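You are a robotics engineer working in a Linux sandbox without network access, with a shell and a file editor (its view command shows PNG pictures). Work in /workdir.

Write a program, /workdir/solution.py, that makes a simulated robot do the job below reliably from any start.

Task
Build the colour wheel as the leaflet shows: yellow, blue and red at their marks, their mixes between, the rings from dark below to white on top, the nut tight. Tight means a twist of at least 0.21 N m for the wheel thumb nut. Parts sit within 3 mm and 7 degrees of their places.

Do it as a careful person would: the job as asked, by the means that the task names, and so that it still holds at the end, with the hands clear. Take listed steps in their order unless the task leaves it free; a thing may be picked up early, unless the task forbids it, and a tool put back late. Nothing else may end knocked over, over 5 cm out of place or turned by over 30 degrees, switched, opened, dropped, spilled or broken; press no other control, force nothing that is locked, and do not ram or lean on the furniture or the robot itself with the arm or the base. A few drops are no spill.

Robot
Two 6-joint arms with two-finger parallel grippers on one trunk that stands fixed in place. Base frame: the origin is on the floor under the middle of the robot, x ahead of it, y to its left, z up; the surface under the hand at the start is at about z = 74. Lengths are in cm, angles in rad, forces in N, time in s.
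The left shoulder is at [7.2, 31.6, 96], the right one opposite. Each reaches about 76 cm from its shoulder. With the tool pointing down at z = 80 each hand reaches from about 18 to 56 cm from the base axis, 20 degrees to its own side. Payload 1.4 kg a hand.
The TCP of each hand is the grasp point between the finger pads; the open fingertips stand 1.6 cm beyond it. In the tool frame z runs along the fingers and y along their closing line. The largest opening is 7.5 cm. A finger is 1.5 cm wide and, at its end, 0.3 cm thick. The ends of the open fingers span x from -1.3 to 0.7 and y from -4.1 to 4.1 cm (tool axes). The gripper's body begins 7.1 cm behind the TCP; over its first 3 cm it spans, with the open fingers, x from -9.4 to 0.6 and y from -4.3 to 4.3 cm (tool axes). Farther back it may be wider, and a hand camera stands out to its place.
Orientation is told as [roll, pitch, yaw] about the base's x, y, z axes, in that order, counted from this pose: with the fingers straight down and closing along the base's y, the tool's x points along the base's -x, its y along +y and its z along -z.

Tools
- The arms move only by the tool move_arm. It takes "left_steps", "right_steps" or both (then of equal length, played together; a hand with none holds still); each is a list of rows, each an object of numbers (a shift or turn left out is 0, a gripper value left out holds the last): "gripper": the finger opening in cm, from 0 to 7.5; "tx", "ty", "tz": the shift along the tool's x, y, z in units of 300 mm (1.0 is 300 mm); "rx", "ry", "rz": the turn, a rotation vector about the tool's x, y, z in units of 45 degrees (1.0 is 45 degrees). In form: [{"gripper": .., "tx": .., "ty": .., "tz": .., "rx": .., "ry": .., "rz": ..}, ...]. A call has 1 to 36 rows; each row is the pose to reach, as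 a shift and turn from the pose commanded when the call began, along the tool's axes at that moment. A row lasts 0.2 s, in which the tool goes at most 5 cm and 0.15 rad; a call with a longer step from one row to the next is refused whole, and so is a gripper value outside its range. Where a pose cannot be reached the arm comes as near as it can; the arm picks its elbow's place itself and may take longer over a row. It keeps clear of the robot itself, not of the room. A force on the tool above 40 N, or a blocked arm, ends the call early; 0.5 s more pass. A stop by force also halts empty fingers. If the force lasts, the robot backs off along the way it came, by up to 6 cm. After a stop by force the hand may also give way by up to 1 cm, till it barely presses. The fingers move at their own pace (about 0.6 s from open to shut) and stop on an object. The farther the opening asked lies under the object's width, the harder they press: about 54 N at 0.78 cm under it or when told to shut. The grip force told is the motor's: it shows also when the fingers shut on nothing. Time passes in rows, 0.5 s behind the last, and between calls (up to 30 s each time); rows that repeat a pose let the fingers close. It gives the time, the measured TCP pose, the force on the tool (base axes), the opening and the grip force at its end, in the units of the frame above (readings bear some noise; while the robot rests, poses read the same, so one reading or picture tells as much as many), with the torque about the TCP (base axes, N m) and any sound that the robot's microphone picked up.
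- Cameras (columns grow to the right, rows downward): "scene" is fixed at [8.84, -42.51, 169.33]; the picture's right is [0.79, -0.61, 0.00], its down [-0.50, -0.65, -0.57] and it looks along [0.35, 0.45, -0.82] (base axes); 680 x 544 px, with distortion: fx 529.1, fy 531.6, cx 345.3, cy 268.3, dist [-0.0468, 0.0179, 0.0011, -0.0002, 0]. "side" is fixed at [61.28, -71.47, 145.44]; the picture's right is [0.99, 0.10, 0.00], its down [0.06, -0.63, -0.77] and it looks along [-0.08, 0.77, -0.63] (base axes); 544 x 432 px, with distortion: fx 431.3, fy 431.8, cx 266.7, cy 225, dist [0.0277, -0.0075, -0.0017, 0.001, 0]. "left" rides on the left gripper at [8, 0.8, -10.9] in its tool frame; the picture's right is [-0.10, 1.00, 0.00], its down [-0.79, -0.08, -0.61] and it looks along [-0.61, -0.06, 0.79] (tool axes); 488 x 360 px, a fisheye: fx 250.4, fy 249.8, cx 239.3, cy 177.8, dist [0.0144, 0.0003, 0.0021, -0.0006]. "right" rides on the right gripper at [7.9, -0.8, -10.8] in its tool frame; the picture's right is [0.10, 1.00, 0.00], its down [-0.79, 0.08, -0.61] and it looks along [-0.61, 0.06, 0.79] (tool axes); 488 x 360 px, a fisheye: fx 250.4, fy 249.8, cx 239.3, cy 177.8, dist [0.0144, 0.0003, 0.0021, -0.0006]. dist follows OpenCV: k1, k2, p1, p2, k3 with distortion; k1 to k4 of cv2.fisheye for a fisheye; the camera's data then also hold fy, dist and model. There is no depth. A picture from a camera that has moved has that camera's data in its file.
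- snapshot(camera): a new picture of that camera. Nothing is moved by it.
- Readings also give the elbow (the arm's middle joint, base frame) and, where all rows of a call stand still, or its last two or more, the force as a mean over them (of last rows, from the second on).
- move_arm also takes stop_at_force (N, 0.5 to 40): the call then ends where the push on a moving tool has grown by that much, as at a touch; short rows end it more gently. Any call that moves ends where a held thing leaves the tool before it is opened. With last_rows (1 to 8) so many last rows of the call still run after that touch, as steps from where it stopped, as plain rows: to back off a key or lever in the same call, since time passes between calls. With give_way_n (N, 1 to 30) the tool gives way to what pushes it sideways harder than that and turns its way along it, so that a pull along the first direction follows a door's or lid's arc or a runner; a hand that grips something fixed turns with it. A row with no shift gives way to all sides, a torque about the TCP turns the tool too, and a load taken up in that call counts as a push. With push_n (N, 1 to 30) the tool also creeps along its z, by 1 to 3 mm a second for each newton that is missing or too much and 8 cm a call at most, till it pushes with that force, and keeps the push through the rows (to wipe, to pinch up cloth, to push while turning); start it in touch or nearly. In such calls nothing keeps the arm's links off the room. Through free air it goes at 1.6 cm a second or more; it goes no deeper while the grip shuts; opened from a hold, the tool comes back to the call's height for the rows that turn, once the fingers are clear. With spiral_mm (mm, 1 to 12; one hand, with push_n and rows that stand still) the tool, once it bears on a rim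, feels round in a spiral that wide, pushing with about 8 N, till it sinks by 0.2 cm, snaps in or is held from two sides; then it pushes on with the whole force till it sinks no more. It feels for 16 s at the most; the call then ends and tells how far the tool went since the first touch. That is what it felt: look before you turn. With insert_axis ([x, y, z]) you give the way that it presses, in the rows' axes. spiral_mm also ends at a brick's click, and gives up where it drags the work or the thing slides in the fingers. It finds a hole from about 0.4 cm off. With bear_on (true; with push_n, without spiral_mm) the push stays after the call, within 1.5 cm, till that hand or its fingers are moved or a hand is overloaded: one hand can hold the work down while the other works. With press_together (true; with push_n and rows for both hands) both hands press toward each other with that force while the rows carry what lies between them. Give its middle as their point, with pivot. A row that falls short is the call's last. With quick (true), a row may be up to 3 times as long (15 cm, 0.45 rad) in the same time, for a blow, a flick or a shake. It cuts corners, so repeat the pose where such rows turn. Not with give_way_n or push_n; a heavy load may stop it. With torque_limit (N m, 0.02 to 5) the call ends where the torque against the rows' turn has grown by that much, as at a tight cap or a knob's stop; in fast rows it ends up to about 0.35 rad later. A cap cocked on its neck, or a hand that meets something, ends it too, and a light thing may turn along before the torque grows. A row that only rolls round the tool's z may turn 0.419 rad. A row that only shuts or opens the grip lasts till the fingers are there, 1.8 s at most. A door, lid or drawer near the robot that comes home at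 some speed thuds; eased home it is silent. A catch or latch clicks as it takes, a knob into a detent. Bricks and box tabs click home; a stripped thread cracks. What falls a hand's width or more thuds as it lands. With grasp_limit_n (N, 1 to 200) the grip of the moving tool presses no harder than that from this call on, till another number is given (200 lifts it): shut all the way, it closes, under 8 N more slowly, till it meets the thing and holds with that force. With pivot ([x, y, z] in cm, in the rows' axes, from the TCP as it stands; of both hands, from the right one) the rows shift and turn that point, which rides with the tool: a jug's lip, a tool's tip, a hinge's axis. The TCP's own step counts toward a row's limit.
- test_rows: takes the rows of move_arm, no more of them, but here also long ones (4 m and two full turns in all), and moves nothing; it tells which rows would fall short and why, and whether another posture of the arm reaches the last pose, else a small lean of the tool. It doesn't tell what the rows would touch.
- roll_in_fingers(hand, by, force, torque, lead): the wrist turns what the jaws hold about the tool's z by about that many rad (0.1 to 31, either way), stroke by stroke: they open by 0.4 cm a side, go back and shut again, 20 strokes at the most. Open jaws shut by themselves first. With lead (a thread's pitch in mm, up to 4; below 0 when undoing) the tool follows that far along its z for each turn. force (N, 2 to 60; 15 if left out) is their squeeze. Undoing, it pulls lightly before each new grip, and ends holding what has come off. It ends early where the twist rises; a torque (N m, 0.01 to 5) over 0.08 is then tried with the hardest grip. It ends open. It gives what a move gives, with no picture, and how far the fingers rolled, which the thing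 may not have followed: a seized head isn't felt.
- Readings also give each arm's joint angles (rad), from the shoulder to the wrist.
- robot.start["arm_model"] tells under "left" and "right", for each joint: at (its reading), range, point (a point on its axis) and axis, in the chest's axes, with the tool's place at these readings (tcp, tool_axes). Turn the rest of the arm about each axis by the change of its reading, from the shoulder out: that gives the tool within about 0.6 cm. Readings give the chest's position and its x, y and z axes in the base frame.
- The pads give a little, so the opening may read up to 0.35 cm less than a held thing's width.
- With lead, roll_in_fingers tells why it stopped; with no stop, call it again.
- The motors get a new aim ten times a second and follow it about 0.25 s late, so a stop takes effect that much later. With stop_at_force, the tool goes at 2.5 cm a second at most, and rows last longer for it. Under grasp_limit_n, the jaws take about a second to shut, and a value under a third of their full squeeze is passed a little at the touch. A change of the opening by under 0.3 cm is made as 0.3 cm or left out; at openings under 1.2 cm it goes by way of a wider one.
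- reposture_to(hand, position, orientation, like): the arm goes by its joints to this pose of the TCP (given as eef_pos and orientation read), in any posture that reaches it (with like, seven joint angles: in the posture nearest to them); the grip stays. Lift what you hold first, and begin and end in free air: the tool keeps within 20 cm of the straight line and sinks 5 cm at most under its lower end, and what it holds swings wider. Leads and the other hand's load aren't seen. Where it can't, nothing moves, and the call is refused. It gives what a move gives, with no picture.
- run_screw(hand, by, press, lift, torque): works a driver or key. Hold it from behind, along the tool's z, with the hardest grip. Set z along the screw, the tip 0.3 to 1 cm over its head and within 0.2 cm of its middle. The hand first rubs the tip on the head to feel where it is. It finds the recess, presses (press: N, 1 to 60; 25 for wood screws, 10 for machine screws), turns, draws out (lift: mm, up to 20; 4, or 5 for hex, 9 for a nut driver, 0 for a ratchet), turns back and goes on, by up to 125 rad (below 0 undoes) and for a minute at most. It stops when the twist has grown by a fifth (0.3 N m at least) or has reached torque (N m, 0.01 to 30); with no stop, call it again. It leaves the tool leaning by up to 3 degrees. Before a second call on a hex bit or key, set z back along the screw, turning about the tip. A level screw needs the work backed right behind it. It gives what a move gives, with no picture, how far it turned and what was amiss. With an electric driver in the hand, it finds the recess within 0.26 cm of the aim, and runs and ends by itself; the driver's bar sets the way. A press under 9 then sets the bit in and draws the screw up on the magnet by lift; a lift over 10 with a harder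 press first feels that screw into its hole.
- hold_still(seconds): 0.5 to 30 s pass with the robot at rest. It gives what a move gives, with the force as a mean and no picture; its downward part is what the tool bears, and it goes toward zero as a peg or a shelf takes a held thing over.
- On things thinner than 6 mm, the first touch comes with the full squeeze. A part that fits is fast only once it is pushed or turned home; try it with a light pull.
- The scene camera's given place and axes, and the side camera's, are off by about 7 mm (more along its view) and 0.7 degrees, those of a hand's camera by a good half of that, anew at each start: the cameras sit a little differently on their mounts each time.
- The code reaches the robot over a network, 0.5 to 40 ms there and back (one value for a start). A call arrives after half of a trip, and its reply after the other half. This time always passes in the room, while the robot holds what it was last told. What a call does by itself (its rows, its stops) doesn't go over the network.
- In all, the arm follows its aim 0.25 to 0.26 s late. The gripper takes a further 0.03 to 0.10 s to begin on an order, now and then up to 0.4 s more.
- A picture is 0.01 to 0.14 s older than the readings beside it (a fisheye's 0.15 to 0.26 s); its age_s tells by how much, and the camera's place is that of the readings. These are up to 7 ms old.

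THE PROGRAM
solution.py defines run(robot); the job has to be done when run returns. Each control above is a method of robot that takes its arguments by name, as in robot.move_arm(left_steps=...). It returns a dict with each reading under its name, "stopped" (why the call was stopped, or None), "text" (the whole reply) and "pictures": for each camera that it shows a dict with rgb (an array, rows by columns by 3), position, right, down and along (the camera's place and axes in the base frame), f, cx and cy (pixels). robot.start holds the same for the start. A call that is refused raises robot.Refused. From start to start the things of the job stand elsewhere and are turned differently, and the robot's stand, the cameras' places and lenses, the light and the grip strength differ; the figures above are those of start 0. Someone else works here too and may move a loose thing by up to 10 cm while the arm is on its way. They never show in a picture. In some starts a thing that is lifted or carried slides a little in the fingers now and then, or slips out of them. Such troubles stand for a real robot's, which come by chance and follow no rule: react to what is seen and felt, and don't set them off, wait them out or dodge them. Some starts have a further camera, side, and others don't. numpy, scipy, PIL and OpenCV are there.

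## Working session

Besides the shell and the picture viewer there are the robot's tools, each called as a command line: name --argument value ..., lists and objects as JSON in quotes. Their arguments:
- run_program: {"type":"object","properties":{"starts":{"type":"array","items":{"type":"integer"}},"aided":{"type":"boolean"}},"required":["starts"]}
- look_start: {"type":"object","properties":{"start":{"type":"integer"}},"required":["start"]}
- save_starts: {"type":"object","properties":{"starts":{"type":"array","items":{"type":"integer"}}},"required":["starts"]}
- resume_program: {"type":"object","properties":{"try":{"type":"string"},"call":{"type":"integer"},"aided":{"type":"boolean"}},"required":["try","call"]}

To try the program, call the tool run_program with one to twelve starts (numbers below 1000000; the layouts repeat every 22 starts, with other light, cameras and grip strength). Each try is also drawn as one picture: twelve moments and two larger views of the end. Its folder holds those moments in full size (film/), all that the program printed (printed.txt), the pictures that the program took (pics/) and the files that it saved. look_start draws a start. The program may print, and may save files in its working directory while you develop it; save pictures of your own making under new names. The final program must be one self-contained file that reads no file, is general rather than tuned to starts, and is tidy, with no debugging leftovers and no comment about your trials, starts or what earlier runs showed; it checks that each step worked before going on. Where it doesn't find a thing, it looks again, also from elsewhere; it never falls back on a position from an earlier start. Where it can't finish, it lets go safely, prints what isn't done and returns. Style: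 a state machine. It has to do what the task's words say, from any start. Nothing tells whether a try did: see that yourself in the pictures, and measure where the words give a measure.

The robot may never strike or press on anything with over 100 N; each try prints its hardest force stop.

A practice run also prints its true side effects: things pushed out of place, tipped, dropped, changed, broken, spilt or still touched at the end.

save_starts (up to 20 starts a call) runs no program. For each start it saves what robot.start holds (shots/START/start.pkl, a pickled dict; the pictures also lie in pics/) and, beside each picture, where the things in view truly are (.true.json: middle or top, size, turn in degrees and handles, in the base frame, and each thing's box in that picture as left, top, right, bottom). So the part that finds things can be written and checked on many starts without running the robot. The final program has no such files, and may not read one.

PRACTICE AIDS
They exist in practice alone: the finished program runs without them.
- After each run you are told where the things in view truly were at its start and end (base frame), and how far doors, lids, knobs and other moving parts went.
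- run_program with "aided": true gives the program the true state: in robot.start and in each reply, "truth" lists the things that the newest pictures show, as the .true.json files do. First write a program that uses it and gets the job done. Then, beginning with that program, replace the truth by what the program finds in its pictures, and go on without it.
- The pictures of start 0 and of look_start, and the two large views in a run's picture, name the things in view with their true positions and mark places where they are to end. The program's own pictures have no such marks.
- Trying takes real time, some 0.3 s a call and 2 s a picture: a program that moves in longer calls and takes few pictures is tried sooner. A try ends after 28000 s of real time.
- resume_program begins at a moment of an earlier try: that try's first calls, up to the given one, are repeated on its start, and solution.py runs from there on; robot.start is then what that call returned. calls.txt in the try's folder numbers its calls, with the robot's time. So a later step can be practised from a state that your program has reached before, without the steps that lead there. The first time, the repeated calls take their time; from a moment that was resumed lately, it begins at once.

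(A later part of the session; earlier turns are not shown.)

```bash
cd /workdir; cat src/p6_job.py
```

```text
# ---------------------------------------------------------------------------- the job

WORK_DISTANCE = 38.5    # how far before the shoulders the wheel has to stand for all of it to be in reach
LOOKOUTS = [(40, 12), (64, 14), (64, 44), (38, 44)]     # places to search, y counted from the board to each side
PATIENCE = 24           # attempts at one step
GENTLE = 15             # N: a squeeze that doesn't shoot a block out by its slanted sides
RUBS = [0, 1, 1.6, 0]   # how far a part that rests on a rim is urged toward its seat, try by try
AWKWARD = 8             # the cost of a grasp above which the part is rather dragged to a better place first
EMPTY = 0.9             # an opening under which the fingers hold no part
NUT_OPENING = 4.7
NUT_TWIST = 0.34        # N m over the reading for a nut that runs free; 0.21 is asked for


class WheelLost(Exception):
    """The wheel isn't where it was last seen."""


class Job:
    """The state machine: each state is a method that returns the next state."""

    def __init__(self, robot):
        self.robot = robot
        self.arms = [Arm(robot, hand) for hand in SIDE]
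        self.parts = [Part(name) for name in LEAFLET_ORDER]
        self.bare_wheel = wheel_shape()
        self.wheel = self.home = self.board = self.scene = None
        self.arm = self.part = self.plan = self.blocker = None
        self.hold = self.nut_hold = None    # the tool in the axes of the part it carries, and of the nut it turns
        self.shunned, self.obstacles, self.free_twists = [], [], [0.1]
        self.attempts = self.misses = self.drags = self.surveys = self.clearings = 0
        self.lost, self.reviewed = True, False

    def run(self, state):
        while state is not None and self.attempts < 2 * PATIENCE:
            try:
                state = state()
            except WheelLost:
                self.lost, state = True, self.recover
            except (Interrupted, self.robot.Refused):
                for arm in self.arms:       # a stop resets what both arms were commanded
                    arm.astray = True
                self.attempts, state = self.attempts + 1, self.recover
        missing = [part.name for part in self.parts if not part.fitted]
        if missing:
            print('Not done: these parts are not fitted:', ', '.join(missing))
        if self.displaced() > 4:
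            print('Not done: the wheel is not back in its place.')

    # What is known, and how to get about in it.

    def relief(self, without=None):
        known = [part for part in self.parts if part is not without and (part.fitted or part.T is not None)]
        return Relief(self.board, self.wheel, known + self.obstacles)

    def fitted(self):
        return [part for part in self.parts if part.fitted]

    def ground(self):
        return Ground(self.board, self.wheel, self.fitted())

    def built(self):
        return sum((part.body.moved(part.seat) for part in self.fitted()), self.bare_wheel)

    def displaced(self):
        return 0.0 if self.home is None else norm((self.wheel - self.home)[:2, 3])

    def work_place(self):
        return np.array([np.mean([arm.shoulder[0] for arm in self.arms]) + WORK_DISTANCE, *self.wheel[1:3, 3]])

    def held(self):
        return self.arm.T @ inv(self.hold)

    def height_over(self, seat):
        return apply(inv(seat), self.held()[:3, 3])[2]

    def on_stud(self, wheel, T):
        """Whether the part in hand is the nut, and at this pose has begun to run down its thread."""
        miss = (inv(wheel) @ T - self.part.seat)[:3, 3]
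        return self.part.name == 'nut' and norm(miss[:2]) < 0.5 and abs(miss[2]) < 1.3

    def park(self):
        if self.arm is not None and norm((self.arm.T - self.arm.rest)[:3, 3]) > 3:
            self.travel(self.arm, self.arm.rest, 7.5 if self.hold is None else None)

    def travel(self, arm, goal, opening=None):
        """Moves one arm, and what it holds, through free air; the other arm makes room first."""
        if arm is not self.arm:
            self.park()
        self.arm = arm
        points = np.r_[finger_skin(arm.opening), finger_skin(opening or 0), HAND_BULK]
        if self.hold is not None:
            points = np.r_[points, apply(inv(self.hold), self.part.body.edges['point'])]
        arm.travel(route(arm, self.relief(None if self.hold is None else self.part), goal, points), opening)

    # Looking.

    def overview(self):
        """The fixed camera's picture, with the arms out of its way."""
        self.park()
        view = View(self.robot.snapshot(camera='scene')['pictures']['scene'])
        if self.scene is not None:
            view.T = self.scene[0]
            view.balance(self.scene[1])
        return view

    def lookouts(self):
        """Pictures of the whole table: first the fixed camera's, then the hands' from one place after another."""
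        yield self.overview()
        for arm in self.arms if self.hold is None else [self.arm]:
            for x, y in LOOKOUTS:
                middle = 0 if self.board is None else self.board[1, 3]
                place = np.array([x, middle + SIDE[arm.hand] * y, TABLE_Z]) + RANDOM.uniform(-3, 3, 3) * [1, 1, 0]
                goal = next(viewpoints(arm, self.relief(), place, (25, 32)), None)
                if goal is not None:
                    self.travel(arm, goal, 7.5 if self.hold is None else None)
                    yield arm.look()

    def look_at(self, place, distances, variant=0):
        """A hand camera's picture of a place; each variant is taken from elsewhere."""
        relief = self.relief()
        arms = sorted(self.arms, key=lambda arm: arm.distance(place) - 5 * (arm is self.arm))
        views = [(arm, goal) for arm in arms for goal in viewpoints(arm, relief, place, distances)]
        if not views:
            return self.overview()
        self.travel(*views[variant * 7 % len(views)], 7.5)
        return self.arm.look()

    def sight_wheel(self, view, doubt):
        """The wheel's pose as this picture has it."""
        fit = track_wheel(view, self.built(), self.wheel, doubt)
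        if fit.support < 0.4:
            fit = track_wheel(view, self.built(), self.wheel, doubt + 1.2)
        if fit.support < 0.4:
            raise WheelLost
        self.wheel = level(fit.T, DISC_Z)
        return fit.T

    def accept(self, part, fit):
        """Updates where a loose part lies; False if the fit is too poor for that."""
        if fit.support > 0.5:
            floor = self.ground().height(apply(fit.T, part.corners), -0.4).max()
            flat = tilt_of(fit.T) < 8 * DEG and abs(fit.T[2, 3] - part.height / 2 - floor) < 0.6
            part.T = level(fit.T, fit.T[2, 3]) if flat else fit.T
        return fit.support > 0.5

    def sight_part(self, view, part, doubt):
        """Whether the picture shows a part just about where it is thought to be."""
        return self.accept(part, track_part(view, part, [part.T], doubt))

    def sight_lying(self, view, part):
        """Whether the picture shows a part near its place, however it is turned and whatever it lies on."""
        ground = self.ground()
        fit = track_lying(view, part, part.T, ground, 0.8)
        if fit.support < 0.7:
            farther = track_lying(view, part, part.T, ground, 1.8)
            perched = track_part(view, part, headings(part, part.T), spread(0.8, 0.8, 12, 18))
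            fit = max(fit, farther, key=lambda fit: fit.support)
            fit = perched if perched.support > fit.support + 0.08 else fit
        if fit.support < 0.62:
            standing = track_upended(view, part, part.T, ground)
            fit = standing if standing.support > fit.support + 0.08 else fit
        return self.accept(part, fit)

    def sight_held(self, view):
        """Updates how the part sits in the fingers, as far as the picture shows it, and masks it out."""
        camera, view.T = view.T, self.arm.mount
        fit = Fit(inv(self.hold), 0.45, 0)
        for doubt in ([0.2, 0.08, 0.2, 1 * DEG, 4 * DEG, 1 * DEG], [0.7, 0.15, 0.7, 4 * DEG, 15 * DEG, 4 * DEG]):
            if fit.support < 0.65:
                fit = max(fit, track_part(view, self.part, [inv(self.hold)], np.array(doubt), (0.3, 0.2, 0.15)),
                          key=lambda fit: fit.support)
        view.cover(apply(fit.T, self.part.corners), 4)
        view.T, self.hold = camera, inv(fit.T)

    def sight_seat(self, seat):
        """Looks at the held part and the wheel together, and gives the seat's pose."""
        view = self.arm.look()
        self.sight_held(view)
        return self.sight_wheel(view, 0.3) @ seat

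    def seated(self, wheel, part):
        miss = offset(inv(wheel) @ part.T, part.seat)
        return norm(miss[:2]) < 0.3 and abs(miss[2]) < 0.35 and (part.round or abs(miss[5]) < 7 * DEG)

    # Handling.

    def approach(self, arm, grasp, opening):
        """Brings the open fingers down round the part, correcting by sight; False if it has gone or is in the way."""
        part, planned = self.part, self.part.T
        self.travel(arm, raised(planned @ grasp, 3.8), opening)
        if not self.sight_part(arm.look(), part, spread(0.4, 0.4, 4, 5)) or norm((part.T - planned)[:2, 3]) > 1.3:
            self.misses += 1
            return False
        goal = aimed = part.T @ grasp
        arm.settle(goal, arm.senses(goal), 2.6)
        if norm(offset(goal, arm.T)[:3]) > 0.35:
            aimed = nudge(goal, np.clip(offset(goal, arm.T), -0.6, 0.6))
            arm.settle(aimed, arm.senses(goal), 2.6)
        if 0.25 < arm.T[2, 3] - goal[2, 3] < 0.9:
            arm.slide(raised(aimed, goal[2, 3] - arm.T[2, 3]), start=aimed)
        if norm(offset(goal, arm.T)[:3]) > 0.9:
            self.shunned.append(goal)
            arm.slide(raised(arm.T, 4))
            return False
        return True

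    def release(self, opening):
        """Eases off, then opens the fingers."""
        self.arm.follow([self.arm.q])
        if self.hold is not None:
            self.part.T, self.hold = self.held(), None
        self.arm.grip(opening)

    def let_go(self, spare, rise):
        self.release(self.arm.opening + spare)
        self.arm.slide(raised(self.arm.T, rise))

    def urge(self, seat, aimed, height):
        """While the held part rests on a rim above that height, rubs it toward the middle of its seat."""
        for rub in RUBS:
            if self.height_over(seat) > height + 0.12:
                way = unit((seat - self.held())[:3, 3] * [1, 1, 0] + 0.1 * seat[:3, 0])
                self.arm.slide(shift(rub * way) @ aimed, pace=0.25, force=-2.5 * UP, rest=2)

    def thread(self, seat, hover, entry, sweep=0.0):
        """Lines the held part up over its peg or post and lets it down to entry, turning it by sweep if it's the nut.

        The seat is given in the wheel's axes, and the heights are counted from it. Gives the seat as it was seen
        once the part has gone on, else None. Later tries scatter a little, and in every other one a block comes down
        farther out, where the gap between its neighbours is wider.
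        """
        arm = self.arm
        aimed = self.wheel @ raised(seat, hover) @ self.hold
        self.travel(arm, raised(aimed, 2.5))
        senses = arm.senses(aimed)
        for tries in range(8):
            arm.settle(aimed, senses)
            seen = self.sight_seat(seat)
            miss = offset(seen @ shift(UP * hover) @ self.hold, arm.T)
            aimed = nudge(aimed, miss)
            if arm.solve(aimed)[1] < -0.7:
                break
            if norm(miss[:3]) > 0.6 or norm(miss[3:]) > 3 * DEG:
                continue
            hop = RANDOM.normal(0, 0.03 * tries, 3) + 0.3 * (tries % 2 and not self.part.round) * seen[:3, 0]
            lowered = shift(hop * [1, 1, 0]) @ raised(aimed, entry - hover)
            arm.settle(lowered, senses)
            if sweep:
                arm.swing(raised(seen, entry), self.hold, -sweep, force=-3 * UP)
            else:
                self.urge(seen, lowered, entry)
            if self.height_over(seen) < entry + 0.12:
                return seen
            arm.slide(raised(arm.T, 2))
            if sweep:
                arm.swing(raised(seen, 2) @ turn(-UP * sweep), self.hold, sweep)
        return None

    def stroke(self, start, sweep):
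        """Turns the gripped nut in steps that shorten as it binds; True once it resists with the wanted twist."""
        turned, twists = 0.0, [0.0]
        while turned < sweep - DEG:
            step = min(sweep - turned, (18 if twists[-1] < 0.1 else 5 if twists[-1] < NUT_TWIST else 1.5) * DEG)
            path = [start @ turn(-UP * (turned + step * share)) @ self.nut_hold for share in (1 / 3, 2 / 3, 1)]
            self.arm.follow([self.arm.solve(T)[0] for T in path], force=-UP, rest=1)
            turned += step
            twists.append(self.arm.twist - np.median(self.free_twists))
            if twists[-1] < 0.15:
                self.free_twists.append(self.arm.twist)
            if min(twists[-2:]) >= NUT_TWIST:
                return True
        return False

    def move_wheel(self, place):
        """Grips the post, or the rings on it, takes some of the weight and slides the wheel to a place.

        The wheel turns toward the side on which it bears, so the hand leans it against any turn that shows.
        """
        fitted, ahead = self.fitted(), unit(place - self.wheel[:3, 3])
        height = 5.6 if sum(part.round for part in fitted) in (2, 3) else 4.0
        middle, goal = self.wheel[:3, 3] + UP * height, pose(self.wheel[:3, :3], place)
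        arm = min(self.arms, key=lambda arm: max(arm.distance(middle), arm.distance(place)))
        self.travel(arm, raised(facing(arm, middle, [-0.3, 0, 0.4], 37), 7), 7.5)
        aimed = facing(arm, apply(self.sight_wheel(arm.look(), 0.5), UP * height), [-0.3, 0, 0.4], 37)
        arm.slide(aimed)
        arm.grip(0)
        for _ in range(10 if arm.opening > 0.5 else 0):
            miss, start = offset(goal, self.wheel), arm.T
            if miss[:3] @ ahead < 0.8 or norm((aimed - start)[:3, 3]) > 7:
                break
            way = unit(miss[:3])
            aimed = shift(way * min(norm(miss[:3]), 2.3)) @ aimed
            lean = np.r_[0, 0, 0, -way * np.clip(0.4 * miss[5], -3 * DEG, 3 * DEG)]
            try:
                arm.slide(nudge(aimed, lean), force=(2 * way + UP) * (3 + len(fitted) / 6), rest=2)
            finally:
                self.wheel = shift((arm.T - start)[:3, 3] * [1, 1, 0]) @ self.wheel
            self.sight_wheel(arm.look(), 1.0)
        arm.follow([arm.q] * 3)
        arm.grip(7.5)
        arm.slide(raised(arm.T, 8))
        self.sight_wheel(arm.look(), 1.0)

    # States: getting ready.

    def begin(self):
        """Takes both arms out of the fixed camera's way."""
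        for arm in self.arms:
            arm.travel(arm.leg(arm.q, arm.solve(arm.rest)[0]), 7.5)
        return self.choose

    def choose(self):
        """Takes up what is due next; every step comes back here, whether it has worked or not."""
< truncated lines 316-344 >
...w in self.lookouts():
            fit = find_wheel(view, shape, self.fitted())
            if fit.support < 0.4:
                continue
            if self.scene is None and not view.fisheye:
                white = white_of(view, fit.T)
                view.balance(white)
                fit = refine(view, shape, fit.T, spread(1, 1, 0.8, 5), level(fit.T, DISC_Z))
                view.T = level(fit.T, DISC_Z) @ inv(fit.T) @ view.T
                self.scene = view.T, white
            self.wheel, self.lost = level(fit.T, DISC_Z), False
            self.board = find_board(view, self.wheel) if self.board is None else self.board
            for arm in self.arms:
                arm.wall = wall_beside(self.board)
            break
        return self.choose

    def search_wheel(self):
        """Looks for the missing part on the wheel, where the fitted parts would mask it in a survey."""
        self.surveys += 1
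        for variant in (self.misses, self.attempts + 1):
            view = self.look_at(self.wheel[:3, 3] + 2 * UP, (19, 24), variant)
            self.sight_wheel(view, 0.5)
            self.part.T = find_on_wheel(view, self.part, self.ground(), 0.65 - self.attempts / 100)
            if self.part.T is not None:
                break
        return self.choose

    def survey(self):
        """Looks over the table for the loose parts: once in passing, once for them all, then for the one that's due."""
        loose = [part for part in self.parts if not part.fitted]
        wanted = [[], loose, [self.part]][min(self.surveys, 2)]
        self.surveys += 1
        for view in self.lookouts():
            if view.fisheye or self.misses % 4 < 2:
                for part in self.fitted():
                    view.cover(apply(self.wheel @ part.seat, part.corners), 1)
                found = find_parts(view, loose, self.ground())
                for part in loose:
                    T = found.get(part.name, part.T)
                    if part.T is None or (not view.fisheye and norm((T - part.T)[:3, 3]) > 1.5):
                        part.T = T
            if all(part.T is not None for part in wanted):
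                break
        return self.choose

    def calibrate(self):
        """Learns an arm's errors from pictures of the wheel, which must not have moved meanwhile."""
        arm = next(arm for arm in self.arms if not arm.calibrated)
        sightings, mounted = [], False
        for goal in sighting_poses(arm, self.relief(), self.wheel[:3, 3], 11):
            self.travel(arm, goal)
            mounted = mounted or arm.find_fingers()
            view = arm.look()
            fit = track_wheel(view, self.bare_wheel, self.wheel, 1.2 if len(sightings) < 3 else 0.5)
            if fit.support > 0.45 and mounted:
                arm.white = white_of(view, fit.T) if arm.white is None else arm.white
                sightings.append((arm.q, self.wheel @ inv(fit.T) @ arm.T))
                arm.calibrate(sightings)
        fit = refine(self.overview(), self.bare_wheel, self.wheel, spread(0.5, 0.1, 0.3, 3))
        self.lost = self.scene is not None and (fit.support < 0.4 or norm((fit.T - self.wheel)[:2, 3]) > 0.3)
        if not self.lost and len(sightings) >= 9 - self.attempts // 2:
            arm.calibrated, self.attempts = True, 0
        return self.choose

    def draw_wheel(self):
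        """Slides the wheel near enough for all of its pegs to be in reach."""
        self.home = self.wheel if self.home is None else self.home
        self.move_wheel(self.work_place())
        return self.choose

    # States: one part's way to its seat.

    def inspect(self):
        """Looks at the part and its neighbours from close by."""
        part = self.part
        view = self.look_at(part.T[:3, 3], (12, 17, 24, 34), self.misses)
        for other in self.parts:
            if not other.fitted and other.T is not None and 0 < norm((other.T - part.T)[:3, 3]) < 10:
                self.accept(other, track_lying(view, other, other.T, self.ground(), 0.7))
        at_seat = norm((self.wheel @ part.seat - part.T)[:2, 3]) < 1.2
        if not (at_seat and self.sight_part(view, part, spread(0.4, 0.7, 5, 5)) or self.sight_lying(view, part)):
            self.misses += 1
            part.T = None
            return self.choose
        if norm((self.wheel @ part.seat - part.T)[:2, 3]) < 1.2:
            return self.verdict(view) or self.decide
        return self.decide

    def verdict(self, view):
        """The next state if the part just sighted is on its peg or post, else None."""
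        wheel = self.sight_wheel(view, 0.3)
        if self.part.name == 'nut':
            return self.take_nut if self.on_stud(wheel, self.part.T) else None
        self.part.fitted = self.seated(wheel, self.part)
        return self.choose if self.part.fitted else None

    def decide(self):
        """Plans how to take the part."""
        part, relief = self.part, self.relief(self.part)
        corners = apply(part.T, part.corners)
        sunk = (self.ground().height(corners, -1.0) - corners[:, 2]).max()
        if sunk > -1.0:     # else it lies on something that the ground doesn't include
            part.T = raised(part.T, np.clip(sunk, -0.3, 0.7))
        finals = seat_options(self.arms, relief, self.wheel, part)
        self.plan = make_plan(self.arms, relief, part, finals, self.shunned)
        if self.plan is None or self.plan.cost > AWKWARD + 1.5 * self.drags or (upended(part.T) and self.drags < 3):
            return self.drag
        return self.pick

    def drag(self):
        """Hooks the shut fingers in the part's hole and draws it to a better place; one on its side is pushed over."""
        part, found = self.part, plan_drag(self.arms, self.relief(self.part), self.part)
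        self.drags += 1
        if found is None:
            self.misses += 1
            return self.make_room if self.plan is None else self.pick
        arm, touch, way = found
        grasp = inv(part.T) @ raised(touch, 0 if upended(part.T) else 0.6)
        if not self.approach(arm, grasp, 0.0):
            return self.choose
        if upended(part.T):
            arm.slide(shift(way) @ arm.T, pace=0.4)
            part.T = shift(way / 2) @ part.T
        else:
            touch = raised(part.T @ grasp, -0.9)
            arm.slide(touch, pace=0.4, force=-2 * UP)
            arm.slide(shift(way) @ touch, pace=0.4, start=touch, force=unit(way) - 3 * UP)
            moved = offset(arm.T, touch)[:3]
            if moved[2] > -0.7:     # else the fingers have slid off
                part.T = shift(moved * [1, 1, 0]) @ part.T
        arm.slide(raised(arm.T, 5))
        return self.choose

    def make_room(self):
        """For a part that can be neither taken nor dragged: has its nearest neighbour set aside first.

        If it is upended, the next plan will also take its other face for the top.
        """
        if upended(self.part.T):
            self.part.T = self.part.T @ turn(EX * math.pi)
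        near = [(norm((other.T - self.part.T)[:3, 3]), index) for index, other in enumerate(self.parts)
                if other is not self.part and not other.fitted and other.T is not None]
        if near and min(near)[0] < 10 and self.misses > 1 and self.clearings < 6:
            self.blocker, self.clearings = self.parts[min(near)[1]], self.clearings + 1
        return self.choose

    def pick(self):
        """Takes the part and lifts it."""
        part, (_, arm, grasp, opening, _) = self.part, self.plan
        if not self.approach(arm, grasp.T, opening):
            return self.choose
        slip = offset(inv(arm.T) @ part.T, inv(grasp.T)) * [1, 0, 1, 0, 1, 0]
        arm.grip(0, 200 if grasp.final or part.round else GENTLE)
        self.hold = inv(nudge(inv(grasp.T), slip))
        if abs(arm.opening - grasp.width + 0.15) > (0.45 if grasp.final or part.round else 1.8):
            self.shunned.append(arm.T)
            self.release(opening)
            arm.slide(raised(arm.T, 4))
            return self.choose
        arm.slide(raised(arm.T, 3))
        self.sight_held(arm.look())
        return self.carry

    def carry(self):
        """Sends the held part to its seat, if it can be brought there the way it sits in the fingers."""
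        if self.arm.opening < EMPTY:
            self.hold = self.part.T = None
            return self.choose
        relief = self.relief(self.part)
        if (self.blocker or not self.plan.direct
                or seating(self.arm, relief, self.wheel, self.part, self.hold, 0.5)[0] == math.inf):
            return self.set_down
        return self.fit_nut if self.part.name == 'nut' else self.fit_ring if self.part.round else self.fit_block

    def set_down(self):
        """Puts the part down where it can be taken anew, or else back where it lay."""
        arm, part, relief = self.arm, self.part, self.relief(self.part)
        stop = staging(arm, relief, part, self.hold, arm.opening, seat_options(self.arms, relief, self.wheel, part))[1]
        lying = part.T if stop is None else stop @ stance(part, self.hold)
        self.travel(arm, raised(lying, 3) @ self.hold)
        self.sight_held(arm.look())
        arm.slide(raised(lying, -0.3) @ self.hold, pace=0.5, force=-1.5 * UP)
        if stop is not None and self.held()[2, 3] > lying[2, 3] + 1.2:      # something unseen lies there
            self.obstacles.append(Part('blue'))
            self.obstacles[-1].T = stop
            arm.slide(raised(arm.T, 3))
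            return self.choose
        self.let_go(1.5, 3.5)
        part.T, self.blocker = lying if stop is None else level(part.T, stop[2, 3]), None
        return self.choose

    def fit_block(self):
        """Puts the block on its peg and presses it down."""
        seat = self.thread(self.part.seat, 2.2, 0.85)
        if seat is None:
            return self.regrasp
        self.arm.slide(raised(self.arm.T, -0.2 - self.height_over(seat)), pace=0.4, force=-2 * UP)
        self.let_go(0.7, 3.5)
        return self.check

    def fit_ring(self):
        """Threads the ring on the stud, works it past the post's shoulder and lets it down as far as the hand goes."""
        arm, part = self.arm, self.part
        lowest = seating(arm, self.relief(part), self.wheel, part, self.hold)[1]
        top = level(lowest, POST_HEIGHT + part.height / 2)
        seat = self.thread(top, 0.7, -0.6)
        if seat is None:
            return self.regrasp
        lowered = raised(arm.T, -STUD_LENGTH - 1.2 - self.height_over(seat))
        arm.slide(lowered, pace=0.5)
        self.urge(seat, lowered, -STUD_LENGTH - 0.6)
        if self.height_over(seat) < -STUD_LENGTH - 0.4:
            arm.slide(raised(arm.T, lowest[2, 3] - top[2, 3] - self.height_over(seat)), pace=0.5)
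        self.let_go(1.5, 3)
        part.T = self.wheel @ part.seat
        return self.check

    def fit_nut(self):
        """Sets the nut on the stud and starts it with a first turn."""
        start, sweep = nut_stroke(self.arm, raised(self.wheel, POST_HEIGHT + self.part.height / 2), self.hold)
        if self.thread(inv(self.wheel) @ start, 0.7, -0.4, sweep) is None:
            return self.regrasp
        self.let_go(1.5, 3)
        self.attempts //= 2
        return self.check

    def regrasp(self):
        """Gives up on the way the part is held."""
        self.shunned.append(self.part.T @ self.hold)
        self.plan = self.plan._replace(direct=False)
        return self.choose

    def check(self):
        """Makes sure by sight that the part has gone to its place."""
        view = self.arm.look()
        return self.sight_part(view, self.part, spread(0.3, 0.5, 4, 4)) and self.verdict(view) or self.choose

    # States: the nut.

    def take_nut(self):
        """Brings the open hand down round the nut on its stud."""
        options = seat_options(self.arms, self.relief(self.part), self.wheel, self.part)
        if not options:
            return self.choose
        _, arm, grasp = options[0]
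        self.nut_hold, self.part.T = grasp.T, nut_stroke(arm, self.part.T, grasp.T)[0]
        return self.run_nut if self.approach(arm, grasp.T, NUT_OPENING) else self.choose

    def run_nut(self):
        """Turns the nut on, stroke by stroke, until it is tight or gets no further."""
        arm, nut, hold, heights = self.arm, self.part, self.nut_hold, []
        while len(heights) < 12 or heights[-1] < heights[-12] - 0.1:
            heights.append(nut.T[2, 3])
            start, sweep = nut_stroke(arm, nut.T, hold)
            back = wrap(heading(start[:3, 0]) - heading((arm.T @ inv(hold))[:3, 0]))
            arm.swing(start @ turn(-UP * back), hold, back)
            arm.grip(0)
            if abs(arm.opening - nut.width + 0.1) > 0.5:
                break
            tight = self.stroke(start, sweep)
            self.release(NUT_OPENING)
            nut.T = upright(start[:3, 3], heading((arm.T @ inv(hold))[:3, 0]))
            view = arm.look()
            if not self.sight_part(view, nut, spread(0.3, 0.3, 2, 1)):
                break
            if tight:
                nut.fitted = self.seated(self.sight_wheel(view, 0.3), nut)
                break
        return self.recover

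    # States: finishing, and trouble.

    def review(self):
        """Looks the blocks over before the rings hide them; one that doesn't show in its seat is taken up again."""
        doubtful = [part for part in self.parts if not part.round]
        for variant in range(3):
            view = self.look_at(self.wheel[:3, 3], (19, 24), variant)
            wheel = self.sight_wheel(view, 0.5)
            for part in list(doubtful):
                part.T = wheel @ part.seat
                if self.sight_part(view, part, spread(0.15, 0.15, 1, 2)) and self.seated(wheel, part):
                    doubtful.remove(part)
            if not doubtful:
                break
        for part in doubtful:
            part.T, part.fitted = self.wheel @ part.seat, False
        self.reviewed = True
        return self.choose

    def return_wheel(self):
        """Slides the wheel back to where it stood."""
        self.move_wheel(self.home[:3, 3])
        return self.choose

    def recover(self):
        """After a move that ended early: frees the hand, and finds out whether it still has its part."""
        arm = self.arm
        if arm is None:
            return self.begin
        if self.hold is not None:
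            arm.command([arm.aim] * 4)
            if arm.opening < EMPTY:
                self.hold = self.part.T = None
        if self.hold is None or self.on_stud(self.wheel, self.held()):
            self.release(arm.opening + 1.5)
        arm.slide(raised(arm.T, 4))
        if self.hold is not None:
            self.sight_held(arm.look())
        return self.choose

    def withdraw(self):
        """Takes the hands clear."""
        self.park()


def run(robot):
    job = Job(robot)
    job.run(job.begin)
```

```bash
cd /workdir; sed -n 308,350p src/p6_job.py; cat src/p3_find.py
```

```text
    def begin(self):
        """Takes both arms out of the fixed camera's way."""
        for arm in self.arms:
            arm.travel(arm.leg(arm.q, arm.solve(arm.rest)[0]), 7.5)
        return self.choose

    def choose(self):
        """Takes up what is due next; every step comes back here, whether it has worked or not."""
        if self.attempts > 4 and self.part is self.blocker and self.hold is None:
            self.blocker = None
        part = self.blocker or next((part for part in self.parts if not part.fitted), None)
        if part is not self.part:
            self.part, self.shunned = part, []
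            self.attempts = self.misses = self.drags = 0
        self.attempts += 1
        if self.attempts > PATIENCE:
            return self.withdraw if self.hold is None else self.set_down
        if self.lost:
            return self.locate_wheel
        if self.hold is not None:
            return self.carry
        if part is None:
            return self.return_wheel if self.displaced() > (2 if self.attempts < 9 else 4) else self.withdraw
        if self.surveys and not all(arm.calibrated for arm in self.arms):
            return self.calibrate
        if part.T is None or self.surveys < 2:
            return self.search_wheel if self.fitted() and self.surveys % 2 == 0 else self.survey
        if part.round and not self.reviewed and not self.blocker:
            return self.review
        if norm(self.wheel[:3, 3] - self.work_place()) > (6 if part.round else 1.8) and self.attempts < 8:
            return self.draw_wheel
        return self.inspect

    def locate_wheel(self):
        """Looks for the wheel; its first sighting also gives the board, and the fixed camera's tilt and colours."""
        shape = self.built()
        for view in self.lookouts():
            fit = find_wheel(view, shape, self.fitted())
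            if fit.support < 0.4:
                continue
            if self.scene is None and not view.fisheye:
                white = white_of(view, fit.T)
                view.balance(white)


def spread(sideways, vertical, tilt, yaw):
    return np.array([sideways, sideways, vertical, tilt * DEG, tilt * DEG, yaw * DEG])


def track_wheel(view, shape, T, doubt):
    """The wheel near T; doubt is how far off that may be, in cm."""
    best = refine(view, shape, T, spread(1, 1, 3, 3) * max(doubt, 0.5), reaches=(6, 4, 3, 2, 2))
    whiteness = np.log(view.hsv[..., 2] * (1 - view.hsv[..., 1]) + 0.05) / 0.3
    for _ in range(3 if doubt > 0.5 or best.support < 0.6 else 0):
        guess = search(view, shape, whiteness, T, spread(1, 1, 3.5, 3.5) * max(doubt, 0.4) * 0.7,
                       {LIGHT: 1, BORDER: -1, FOLD: -1}, view.eye, (0.7, 0.55, 0.4, 0.3, 0.2, 0.15), 400)[0]
        best = max(best, refine(view, shape, guess, spread(1, 1, 3, 3) * max(doubt, 0.5), T), key=lambda f: f.support)
        if best.support > 0.7:
            break
    # The pegs look the same after every twelfth of a turn; only marks, printed lines and blocks tell these apart.
    fits = {k: refine(view, shape, best.T @ turn(UP * k * 30 * DEG), spread(0.5, 0.5, 1.5, 1.5), reaches=(3, 2))
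            for k in range(-2, 3)}
    return fits[max(fits, key=lambda k: fits[k].support + 0.05 * (k == 0))]


def track_part(view, part, starts, doubt, rounds=(0.5, 0.4, 0.3, 0.2)):
    """The part near the best of several poses, each of which may be off by doubt."""
    field = likeness(view.hsv, part.colour)
    if part.name in ('white', 'nut', 'sand'):
        field *= np.clip(view.hsv[..., 2], 0, 1.2) ** (3 if part.name == 'white' else 0.5) * 1.3
    guesses = [(*search(view, part.shape, field, T, doubt, {BORDER: 1, FOLD: 1, DARK: -1}, blur=rounds), T)
               for T in starts]
    guesses.sort(key=lambda guess: -guess[1])
    reach = np.clip(0.25 * view.focal[0] / norm(starts[0][:3, 3] - view.eye), 2, 5)
    pairs = [(guess, T) for guess, _, T in guesses[:5]] + [(starts[0], starts[0])]
    return max((refine(view, part.shape, guess, doubt, T, (reach, reach * 0.7, 2, 2)) for guess, T in pairs),
               key=lambda fit: fit.support)


class Ground:
    """What a loose part can rest on: the table, the board, the wheel's face and the blocks that are fitted."""

    def __init__(self, board, wheel, fitted):
        self.board, self.wheel = board, wheel
        self.seats = [apply(wheel, part.seat[:3, 3]) for part in fitted]
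        self.blocks = [(planes(apply(wheel @ part.seat, part.corners)[:, :2]), DISC_Z + part.height)
                       for part in fitted if not part.round]

    def height(self, points, margin=0.0):
        on_board = (abs(apply(inv(self.board), points)[:, :2]) < BOARD_HALF + margin).all(1)
        on_wheel = norm(points[:, :2] - self.wheel[:2, 3], axis=1) < DISC_RADIUS + margin
        heights = np.where(on_wheel, DISC_Z, np.where(on_board, BOARD_Z, TABLE_Z))
        for sides, top in self.blocks:
            heights[(points[:, :2] @ sides[:, :2].T + sides[:, 2] < margin).all(1)] = top
        return heights


def open_table(points):
    """Which of these points, in the board's axes, lie over the table and not where the leaflet stands."""
    x, y = points[..., 0], abs(points[..., 1])
    return (y < TABLE_HALF) & ((x < LEAFLET[:, 0].min() + 1) | (y > LEAFLET[:, 1].max()))


def resting_poses(part, T, ground):
    """How the part can lie at about the place and heading of T: flat, or tipped over an edge."""
    flat, poses = level(T, 0), []
    outline = apply(flat, part.body.edges['point'])
    for margin in (0, -0.8, 0.8):
        *slope, z = linprog([0, 0, 1], -np.c_[outline[:, :2] - T[:2, 3], np.ones(len(outline))],
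                            -ground.height(outline, margin), bounds=(None, None)).x
        rest = nudge(flat, np.array([0, 0, z + part.height / 2, slope[1], -slope[0], 0]))
        if all(norm(rest - other) > 0.25 for other in poses):
            poses.append(rest)
    return poses


def headings(part, T):
    return [T @ turn(UP * k * 45 * DEG) for k in range(1 if part.round else 8)]


def track_lying(view, part, T, ground, doubt):
    """The part as it rests within about doubt cm of T, turned in any way."""
    starts = [rest for flat in headings(part, level(T, 0)) for rest in resting_poses(part, flat, ground)]
    rough = track_part(view, part, starts, spread(doubt, 0.4, 5, 18))
    fit = track_part(view, part, resting_poses(part, rough.T, ground), spread(0.3, 0.3, 1.5, 4), (0.3, 0.2))
    return fit if fit.support > rough.support - 0.1 else rough


def upended(T):
    return tilt_of(T) > 50 * DEG


def track_upended(view, part, T, ground):
    """The part near the place of T as it stands on one of its sides or leans steeply.

    Its two faces look alike: its top is taken to be the one that faces most nearly as the top did in T.
    """
    floor, starts = ground.height(T[None, :3, 3])[0], []
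    for side, tilt, yaw in product((0,) if part.round else (0, 105, 180, 255), (90, 45), range(0, 360, 45)):
        R = rot(UP * yaw * DEG) @ rot(EY * tilt * DEG) @ rot(UP * -side * DEG)
        starts.append(pose(R, [T[0, 3], T[1, 3], floor - (part.corners @ R.T)[:, 2].min()]))
    fit = track_part(view, part, starts, spread(1.2, 0.4, 8, 18))
    return fit._replace(T=fit.T @ turn(EX * math.pi)) if upended(fit.T) and fit.T[:3, 2] @ T[:3, 2] < 0 else fit


class TopView:
    """A picture laid out on a level grid over the table."""
    STEP = 0.4

    def __init__(self, view, z):
        x, y = np.meshgrid(np.arange(16, 82, self.STEP), np.arange(-72, 80, self.STEP), indexing='ij')
        self.points = np.stack([x, y, np.full_like(x, z)], -1)
        uv = view.project(self.points)
        self.hsv = cv2.cvtColor(sample(view.light, uv) ** (1 / GAMMA), cv2.COLOR_RGB2HSV)
        self.clear = (sample(view.blind, uv) == 0).astype(np.float32)

    def mean(self, field, inside, size):
        """The mean of a field over a region, given as a test of x and y, laid about every grid point."""
        steps = np.arange(-round(size / self.STEP), round(size / self.STEP) + 1) * self.STEP
        kernel = inside(*np.meshgrid(steps, steps, indexing='ij')).astype(np.float32)
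        return cv2.filter2D((field * self.clear).astype(np.float32), -1, kernel / kernel.sum(),
                            borderType=cv2.BORDER_CONSTANT)

    def band(self, field, inner, outer):
        return self.mean(field, lambda x, y: (np.hypot(x, y) >= inner) & (np.hypot(x, y) <= outer), outer)

    def peaks(self, score, count, floor, apart):
        score, found = score.copy(), []
        while len(found) < count and score.max() > floor:
            found.append(self.points[np.unravel_index(score.argmax(), score.shape)])
            score[norm(self.points - found[-1], axis=2) < apart] = floor
        return found


def white_of(view, wheel):
    """The colour of the wheel's face in this picture, if enough of it shows."""
    uv = view.project(apply(wheel, np.c_[np.r_[circle(4.5, 24), circle(11.9, 36)], np.zeros(60)]))
    colours = sample(view.rgb, uv)[sample(view.blind, uv) == 0].astype(float)
    if len(colours) < 16:
        return None
    return np.median(colours[colours.min(1) >= np.median(colours.min(1))], 0)


def find_wheel(view, shape, fitted):
    """The wheel anywhere on the table: a white disc, turned so that its three marks and its blocks match."""
    top = TopView(view, DISC_Z)
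    white = top.hsv[..., 2] * (1 - top.hsv[..., 1])
    score = (top.band(white, 2.5, 6) + top.band(white, 11, 12.8)) / 2 - top.band(white, 13.5, 17)
    patches = [(name, 12.2, 0) for name in ('yellow', 'blue', 'red')]
    patches += [(part.name, 9.5, part.height) for part in fitted if not part.round]
    for name, _, _ in patches[3:]:
        score += np.minimum(top.band(likeness(top.hsv, COLOURS[name]), 5.5, 11), 0.05) * 2
    fields = {name: likeness(view.hsv, COLOURS[name]) for name, _, _ in patches}
    best, yaws = Fit(None, 0.0, 0), np.arange(0, 360, 2) * DEG
    for centre in top.peaks(score, 8, 0.0, 8):
        match = 0
        for name, radius, height in patches:
            angles = yaws[:, None] + (np.linspace(-6, 6, 5) - 30 * HUES.index(name)) * DEG
            spots = centre + np.stack([radius * np.cos(angles), radius * np.sin(angles), height + 0 * angles], -1)
            match = match + sample(fields[name], view.project(spots)).mean(1)
        guess = upright(centre, yaws[np.argmax(match)])
        fit = refine(view, shape, guess, spread(1, 1, 0.8, 5), reaches=(4, 3, 3, 2, 2))
        if fit.support < 0.5 and match.max() > 0.3 * len(patches):
            for reach in (14, 8):
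                fit = refine(view, shape, fit.T, spread(2, 1, 1.5, 8), guess, (reach, reach, reach / 2, 3, 2, 2))
        best = max(best, fit, key=lambda fit: fit.support)
        if best.support > 0.5:
            break
    return best


def find_board(view, wheel):
    """The grey board under the wheel: the pose of the middle of its top."""
    top = TopView(view, BOARD_Z)
    grey = likeness(top.hsv, COLOURS['board']) - 0.5

    def inside(x, y, margin=0.0):
        return (abs(x) < BOARD_HALF[0] + margin) & (abs(y) < BOARD_HALF[1] + margin)

    score = (top.mean(grey, lambda x, y: inside(x, y) & ~inside(x, y, -3), 44)
             - top.mean(grey, lambda x, y: inside(x, y, 3) & ~inside(x, y), 47))
    score -= 0.03 * norm(top.points - wheel[:3, 3], axis=2)
    shape = Shape([loop(oblong(0, *BOARD_HALF), 0, 1.5, BORDER, colour='board')])
    fit = refine(view, shape, shift(top.peaks(score, 1, -9, 1)[0]), spread(1, 0.3, 0.3, 2), reaches=(5, 4, 3, 2))
    return level(fit.T, BOARD_Z)


def face_colour(view, part, T):
    """Hue, saturation and value of the part's upper face."""
    lift = part.height / 2 * np.sign(apply(inv(T), view.eye)[2])
    spots = np.c_[part.corners[:, :2] * 0.72, np.full(len(part.corners), lift)]
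    rgb = np.median(sample(view.light, view.project(apply(T, spots))), 0) ** (1 / GAMMA)
    return cv2.cvtColor(rgb[None, None].astype(np.float32), cv2.COLOR_RGB2HSV)[0, 0]


def candidates(view, top, part, ground, thorough, count=3):
    """Fits of the part at the places where its colour stands out, each with a score."""
    like = likeness(top.hsv, part.colour)
    if part.name == 'white':
        like *= np.clip(top.hsv[..., 2], 0, 1.2) ** 3
    score = top.band(like, 0.7, part.width * 0.4) - 0.8 * top.band(like, part.width * 0.8, part.width * 0.8 + 1)
    if part.round:
        shade = np.log(top.hsv[..., 2] + 0.05)
        score += 0.7 * np.clip(top.band(shade, 0.8, 1.3) - top.band(shade, 0, 0.45), 0, 0.6) * top.band(like, 0.7, 1.5)
    found = []
    for spot in top.peaks(score, count, max(0.2, 1.65 / count * score.max()), 3.5):
        z = ground.height(spot + np.c_[circle(2, 8), np.zeros(8)]).mean() + part.height / 2
        place = view.eye + (spot - view.eye) * (z + part.height / 2 - view.eye[2]) / (spot[2] - view.eye[2])
        fit = track_lying(view, part, shift(place), ground, 0.8)
        if thorough and fit.support < 0.4:
            fit = max(fit, track_upended(view, part, fit.T, ground), key=lambda fit: fit.support)
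        if sample(view.blind, view.project(apply(fit.T, part.corners))).mean() < 0.4:
            found.append((fit.support * likeness(face_colour(view, part, fit.T), part.colour), fit.T))
    return found


def find_parts(view, parts, ground):
    """Poses by name of those of the parts that the picture shows; no two get the same thing.

    The first part is also looked for as it would stand on a side.
    """
    top = TopView(view, BOARD_Z + 1.3)
    top.clear *= open_table(apply(inv(ground.board), top.points))
    things, scores = [], {}
    for row, part in enumerate(parts):
        looks = [part, Part('nut', 'glint')] if part.name == 'nut' else [part]
        for score, T in (found for look in looks for found in candidates(view, top, look, ground, row == 0)):
            column = next((i for i, p in enumerate(things) if norm(p - T[:3, 3]) < 3.0), len(things))
            things += [T[:3, 3]] * (column == len(things))
            if score > scores.get((row, column), (0.3,))[0]:
                scores[row, column] = score, T
    table = np.zeros((len(parts), len(things)))
    for key, (score, _) in scores.items():
        table[key] = score
    return {parts[row].name: scores[row, column][1] for row, column in zip(*linear_sum_assignment(-table))
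            if (row, column) in scores}


def find_on_wheel(view, part, ground, least):
    """The pose of a part that rests on the wheel's face, its blocks or its post; None if no fit scores that much."""
    top = TopView(view, DISC_Z + 1 + part.height)
    top.clear *= norm((top.points - ground.wheel[:3, 3])[..., :2], axis=2) < DISC_RADIUS + 4
    found = candidates(view, top, part, ground, True, 7)
    heights = [part.seat[2, 3] - part.height / 2, POST_HEIGHT - STUD_LENGTH, POST_HEIGHT]
    for height in heights if part.round else []:
        fit = track_part(view, part, [raised(ground.wheel, height + part.height / 2)], spread(0.3, 0.4, 6, 1))
        found.append((fit.support * likeness(face_colour(view, part, fit.T), part.colour), fit.T))
    found = [(score, T) for score, T in found if all(norm(T[:3, 3] - seat) > 1.0 for seat in ground.seats)]
    return max([(least, None)] + found, key=lambda entry: entry[0])[1]
```

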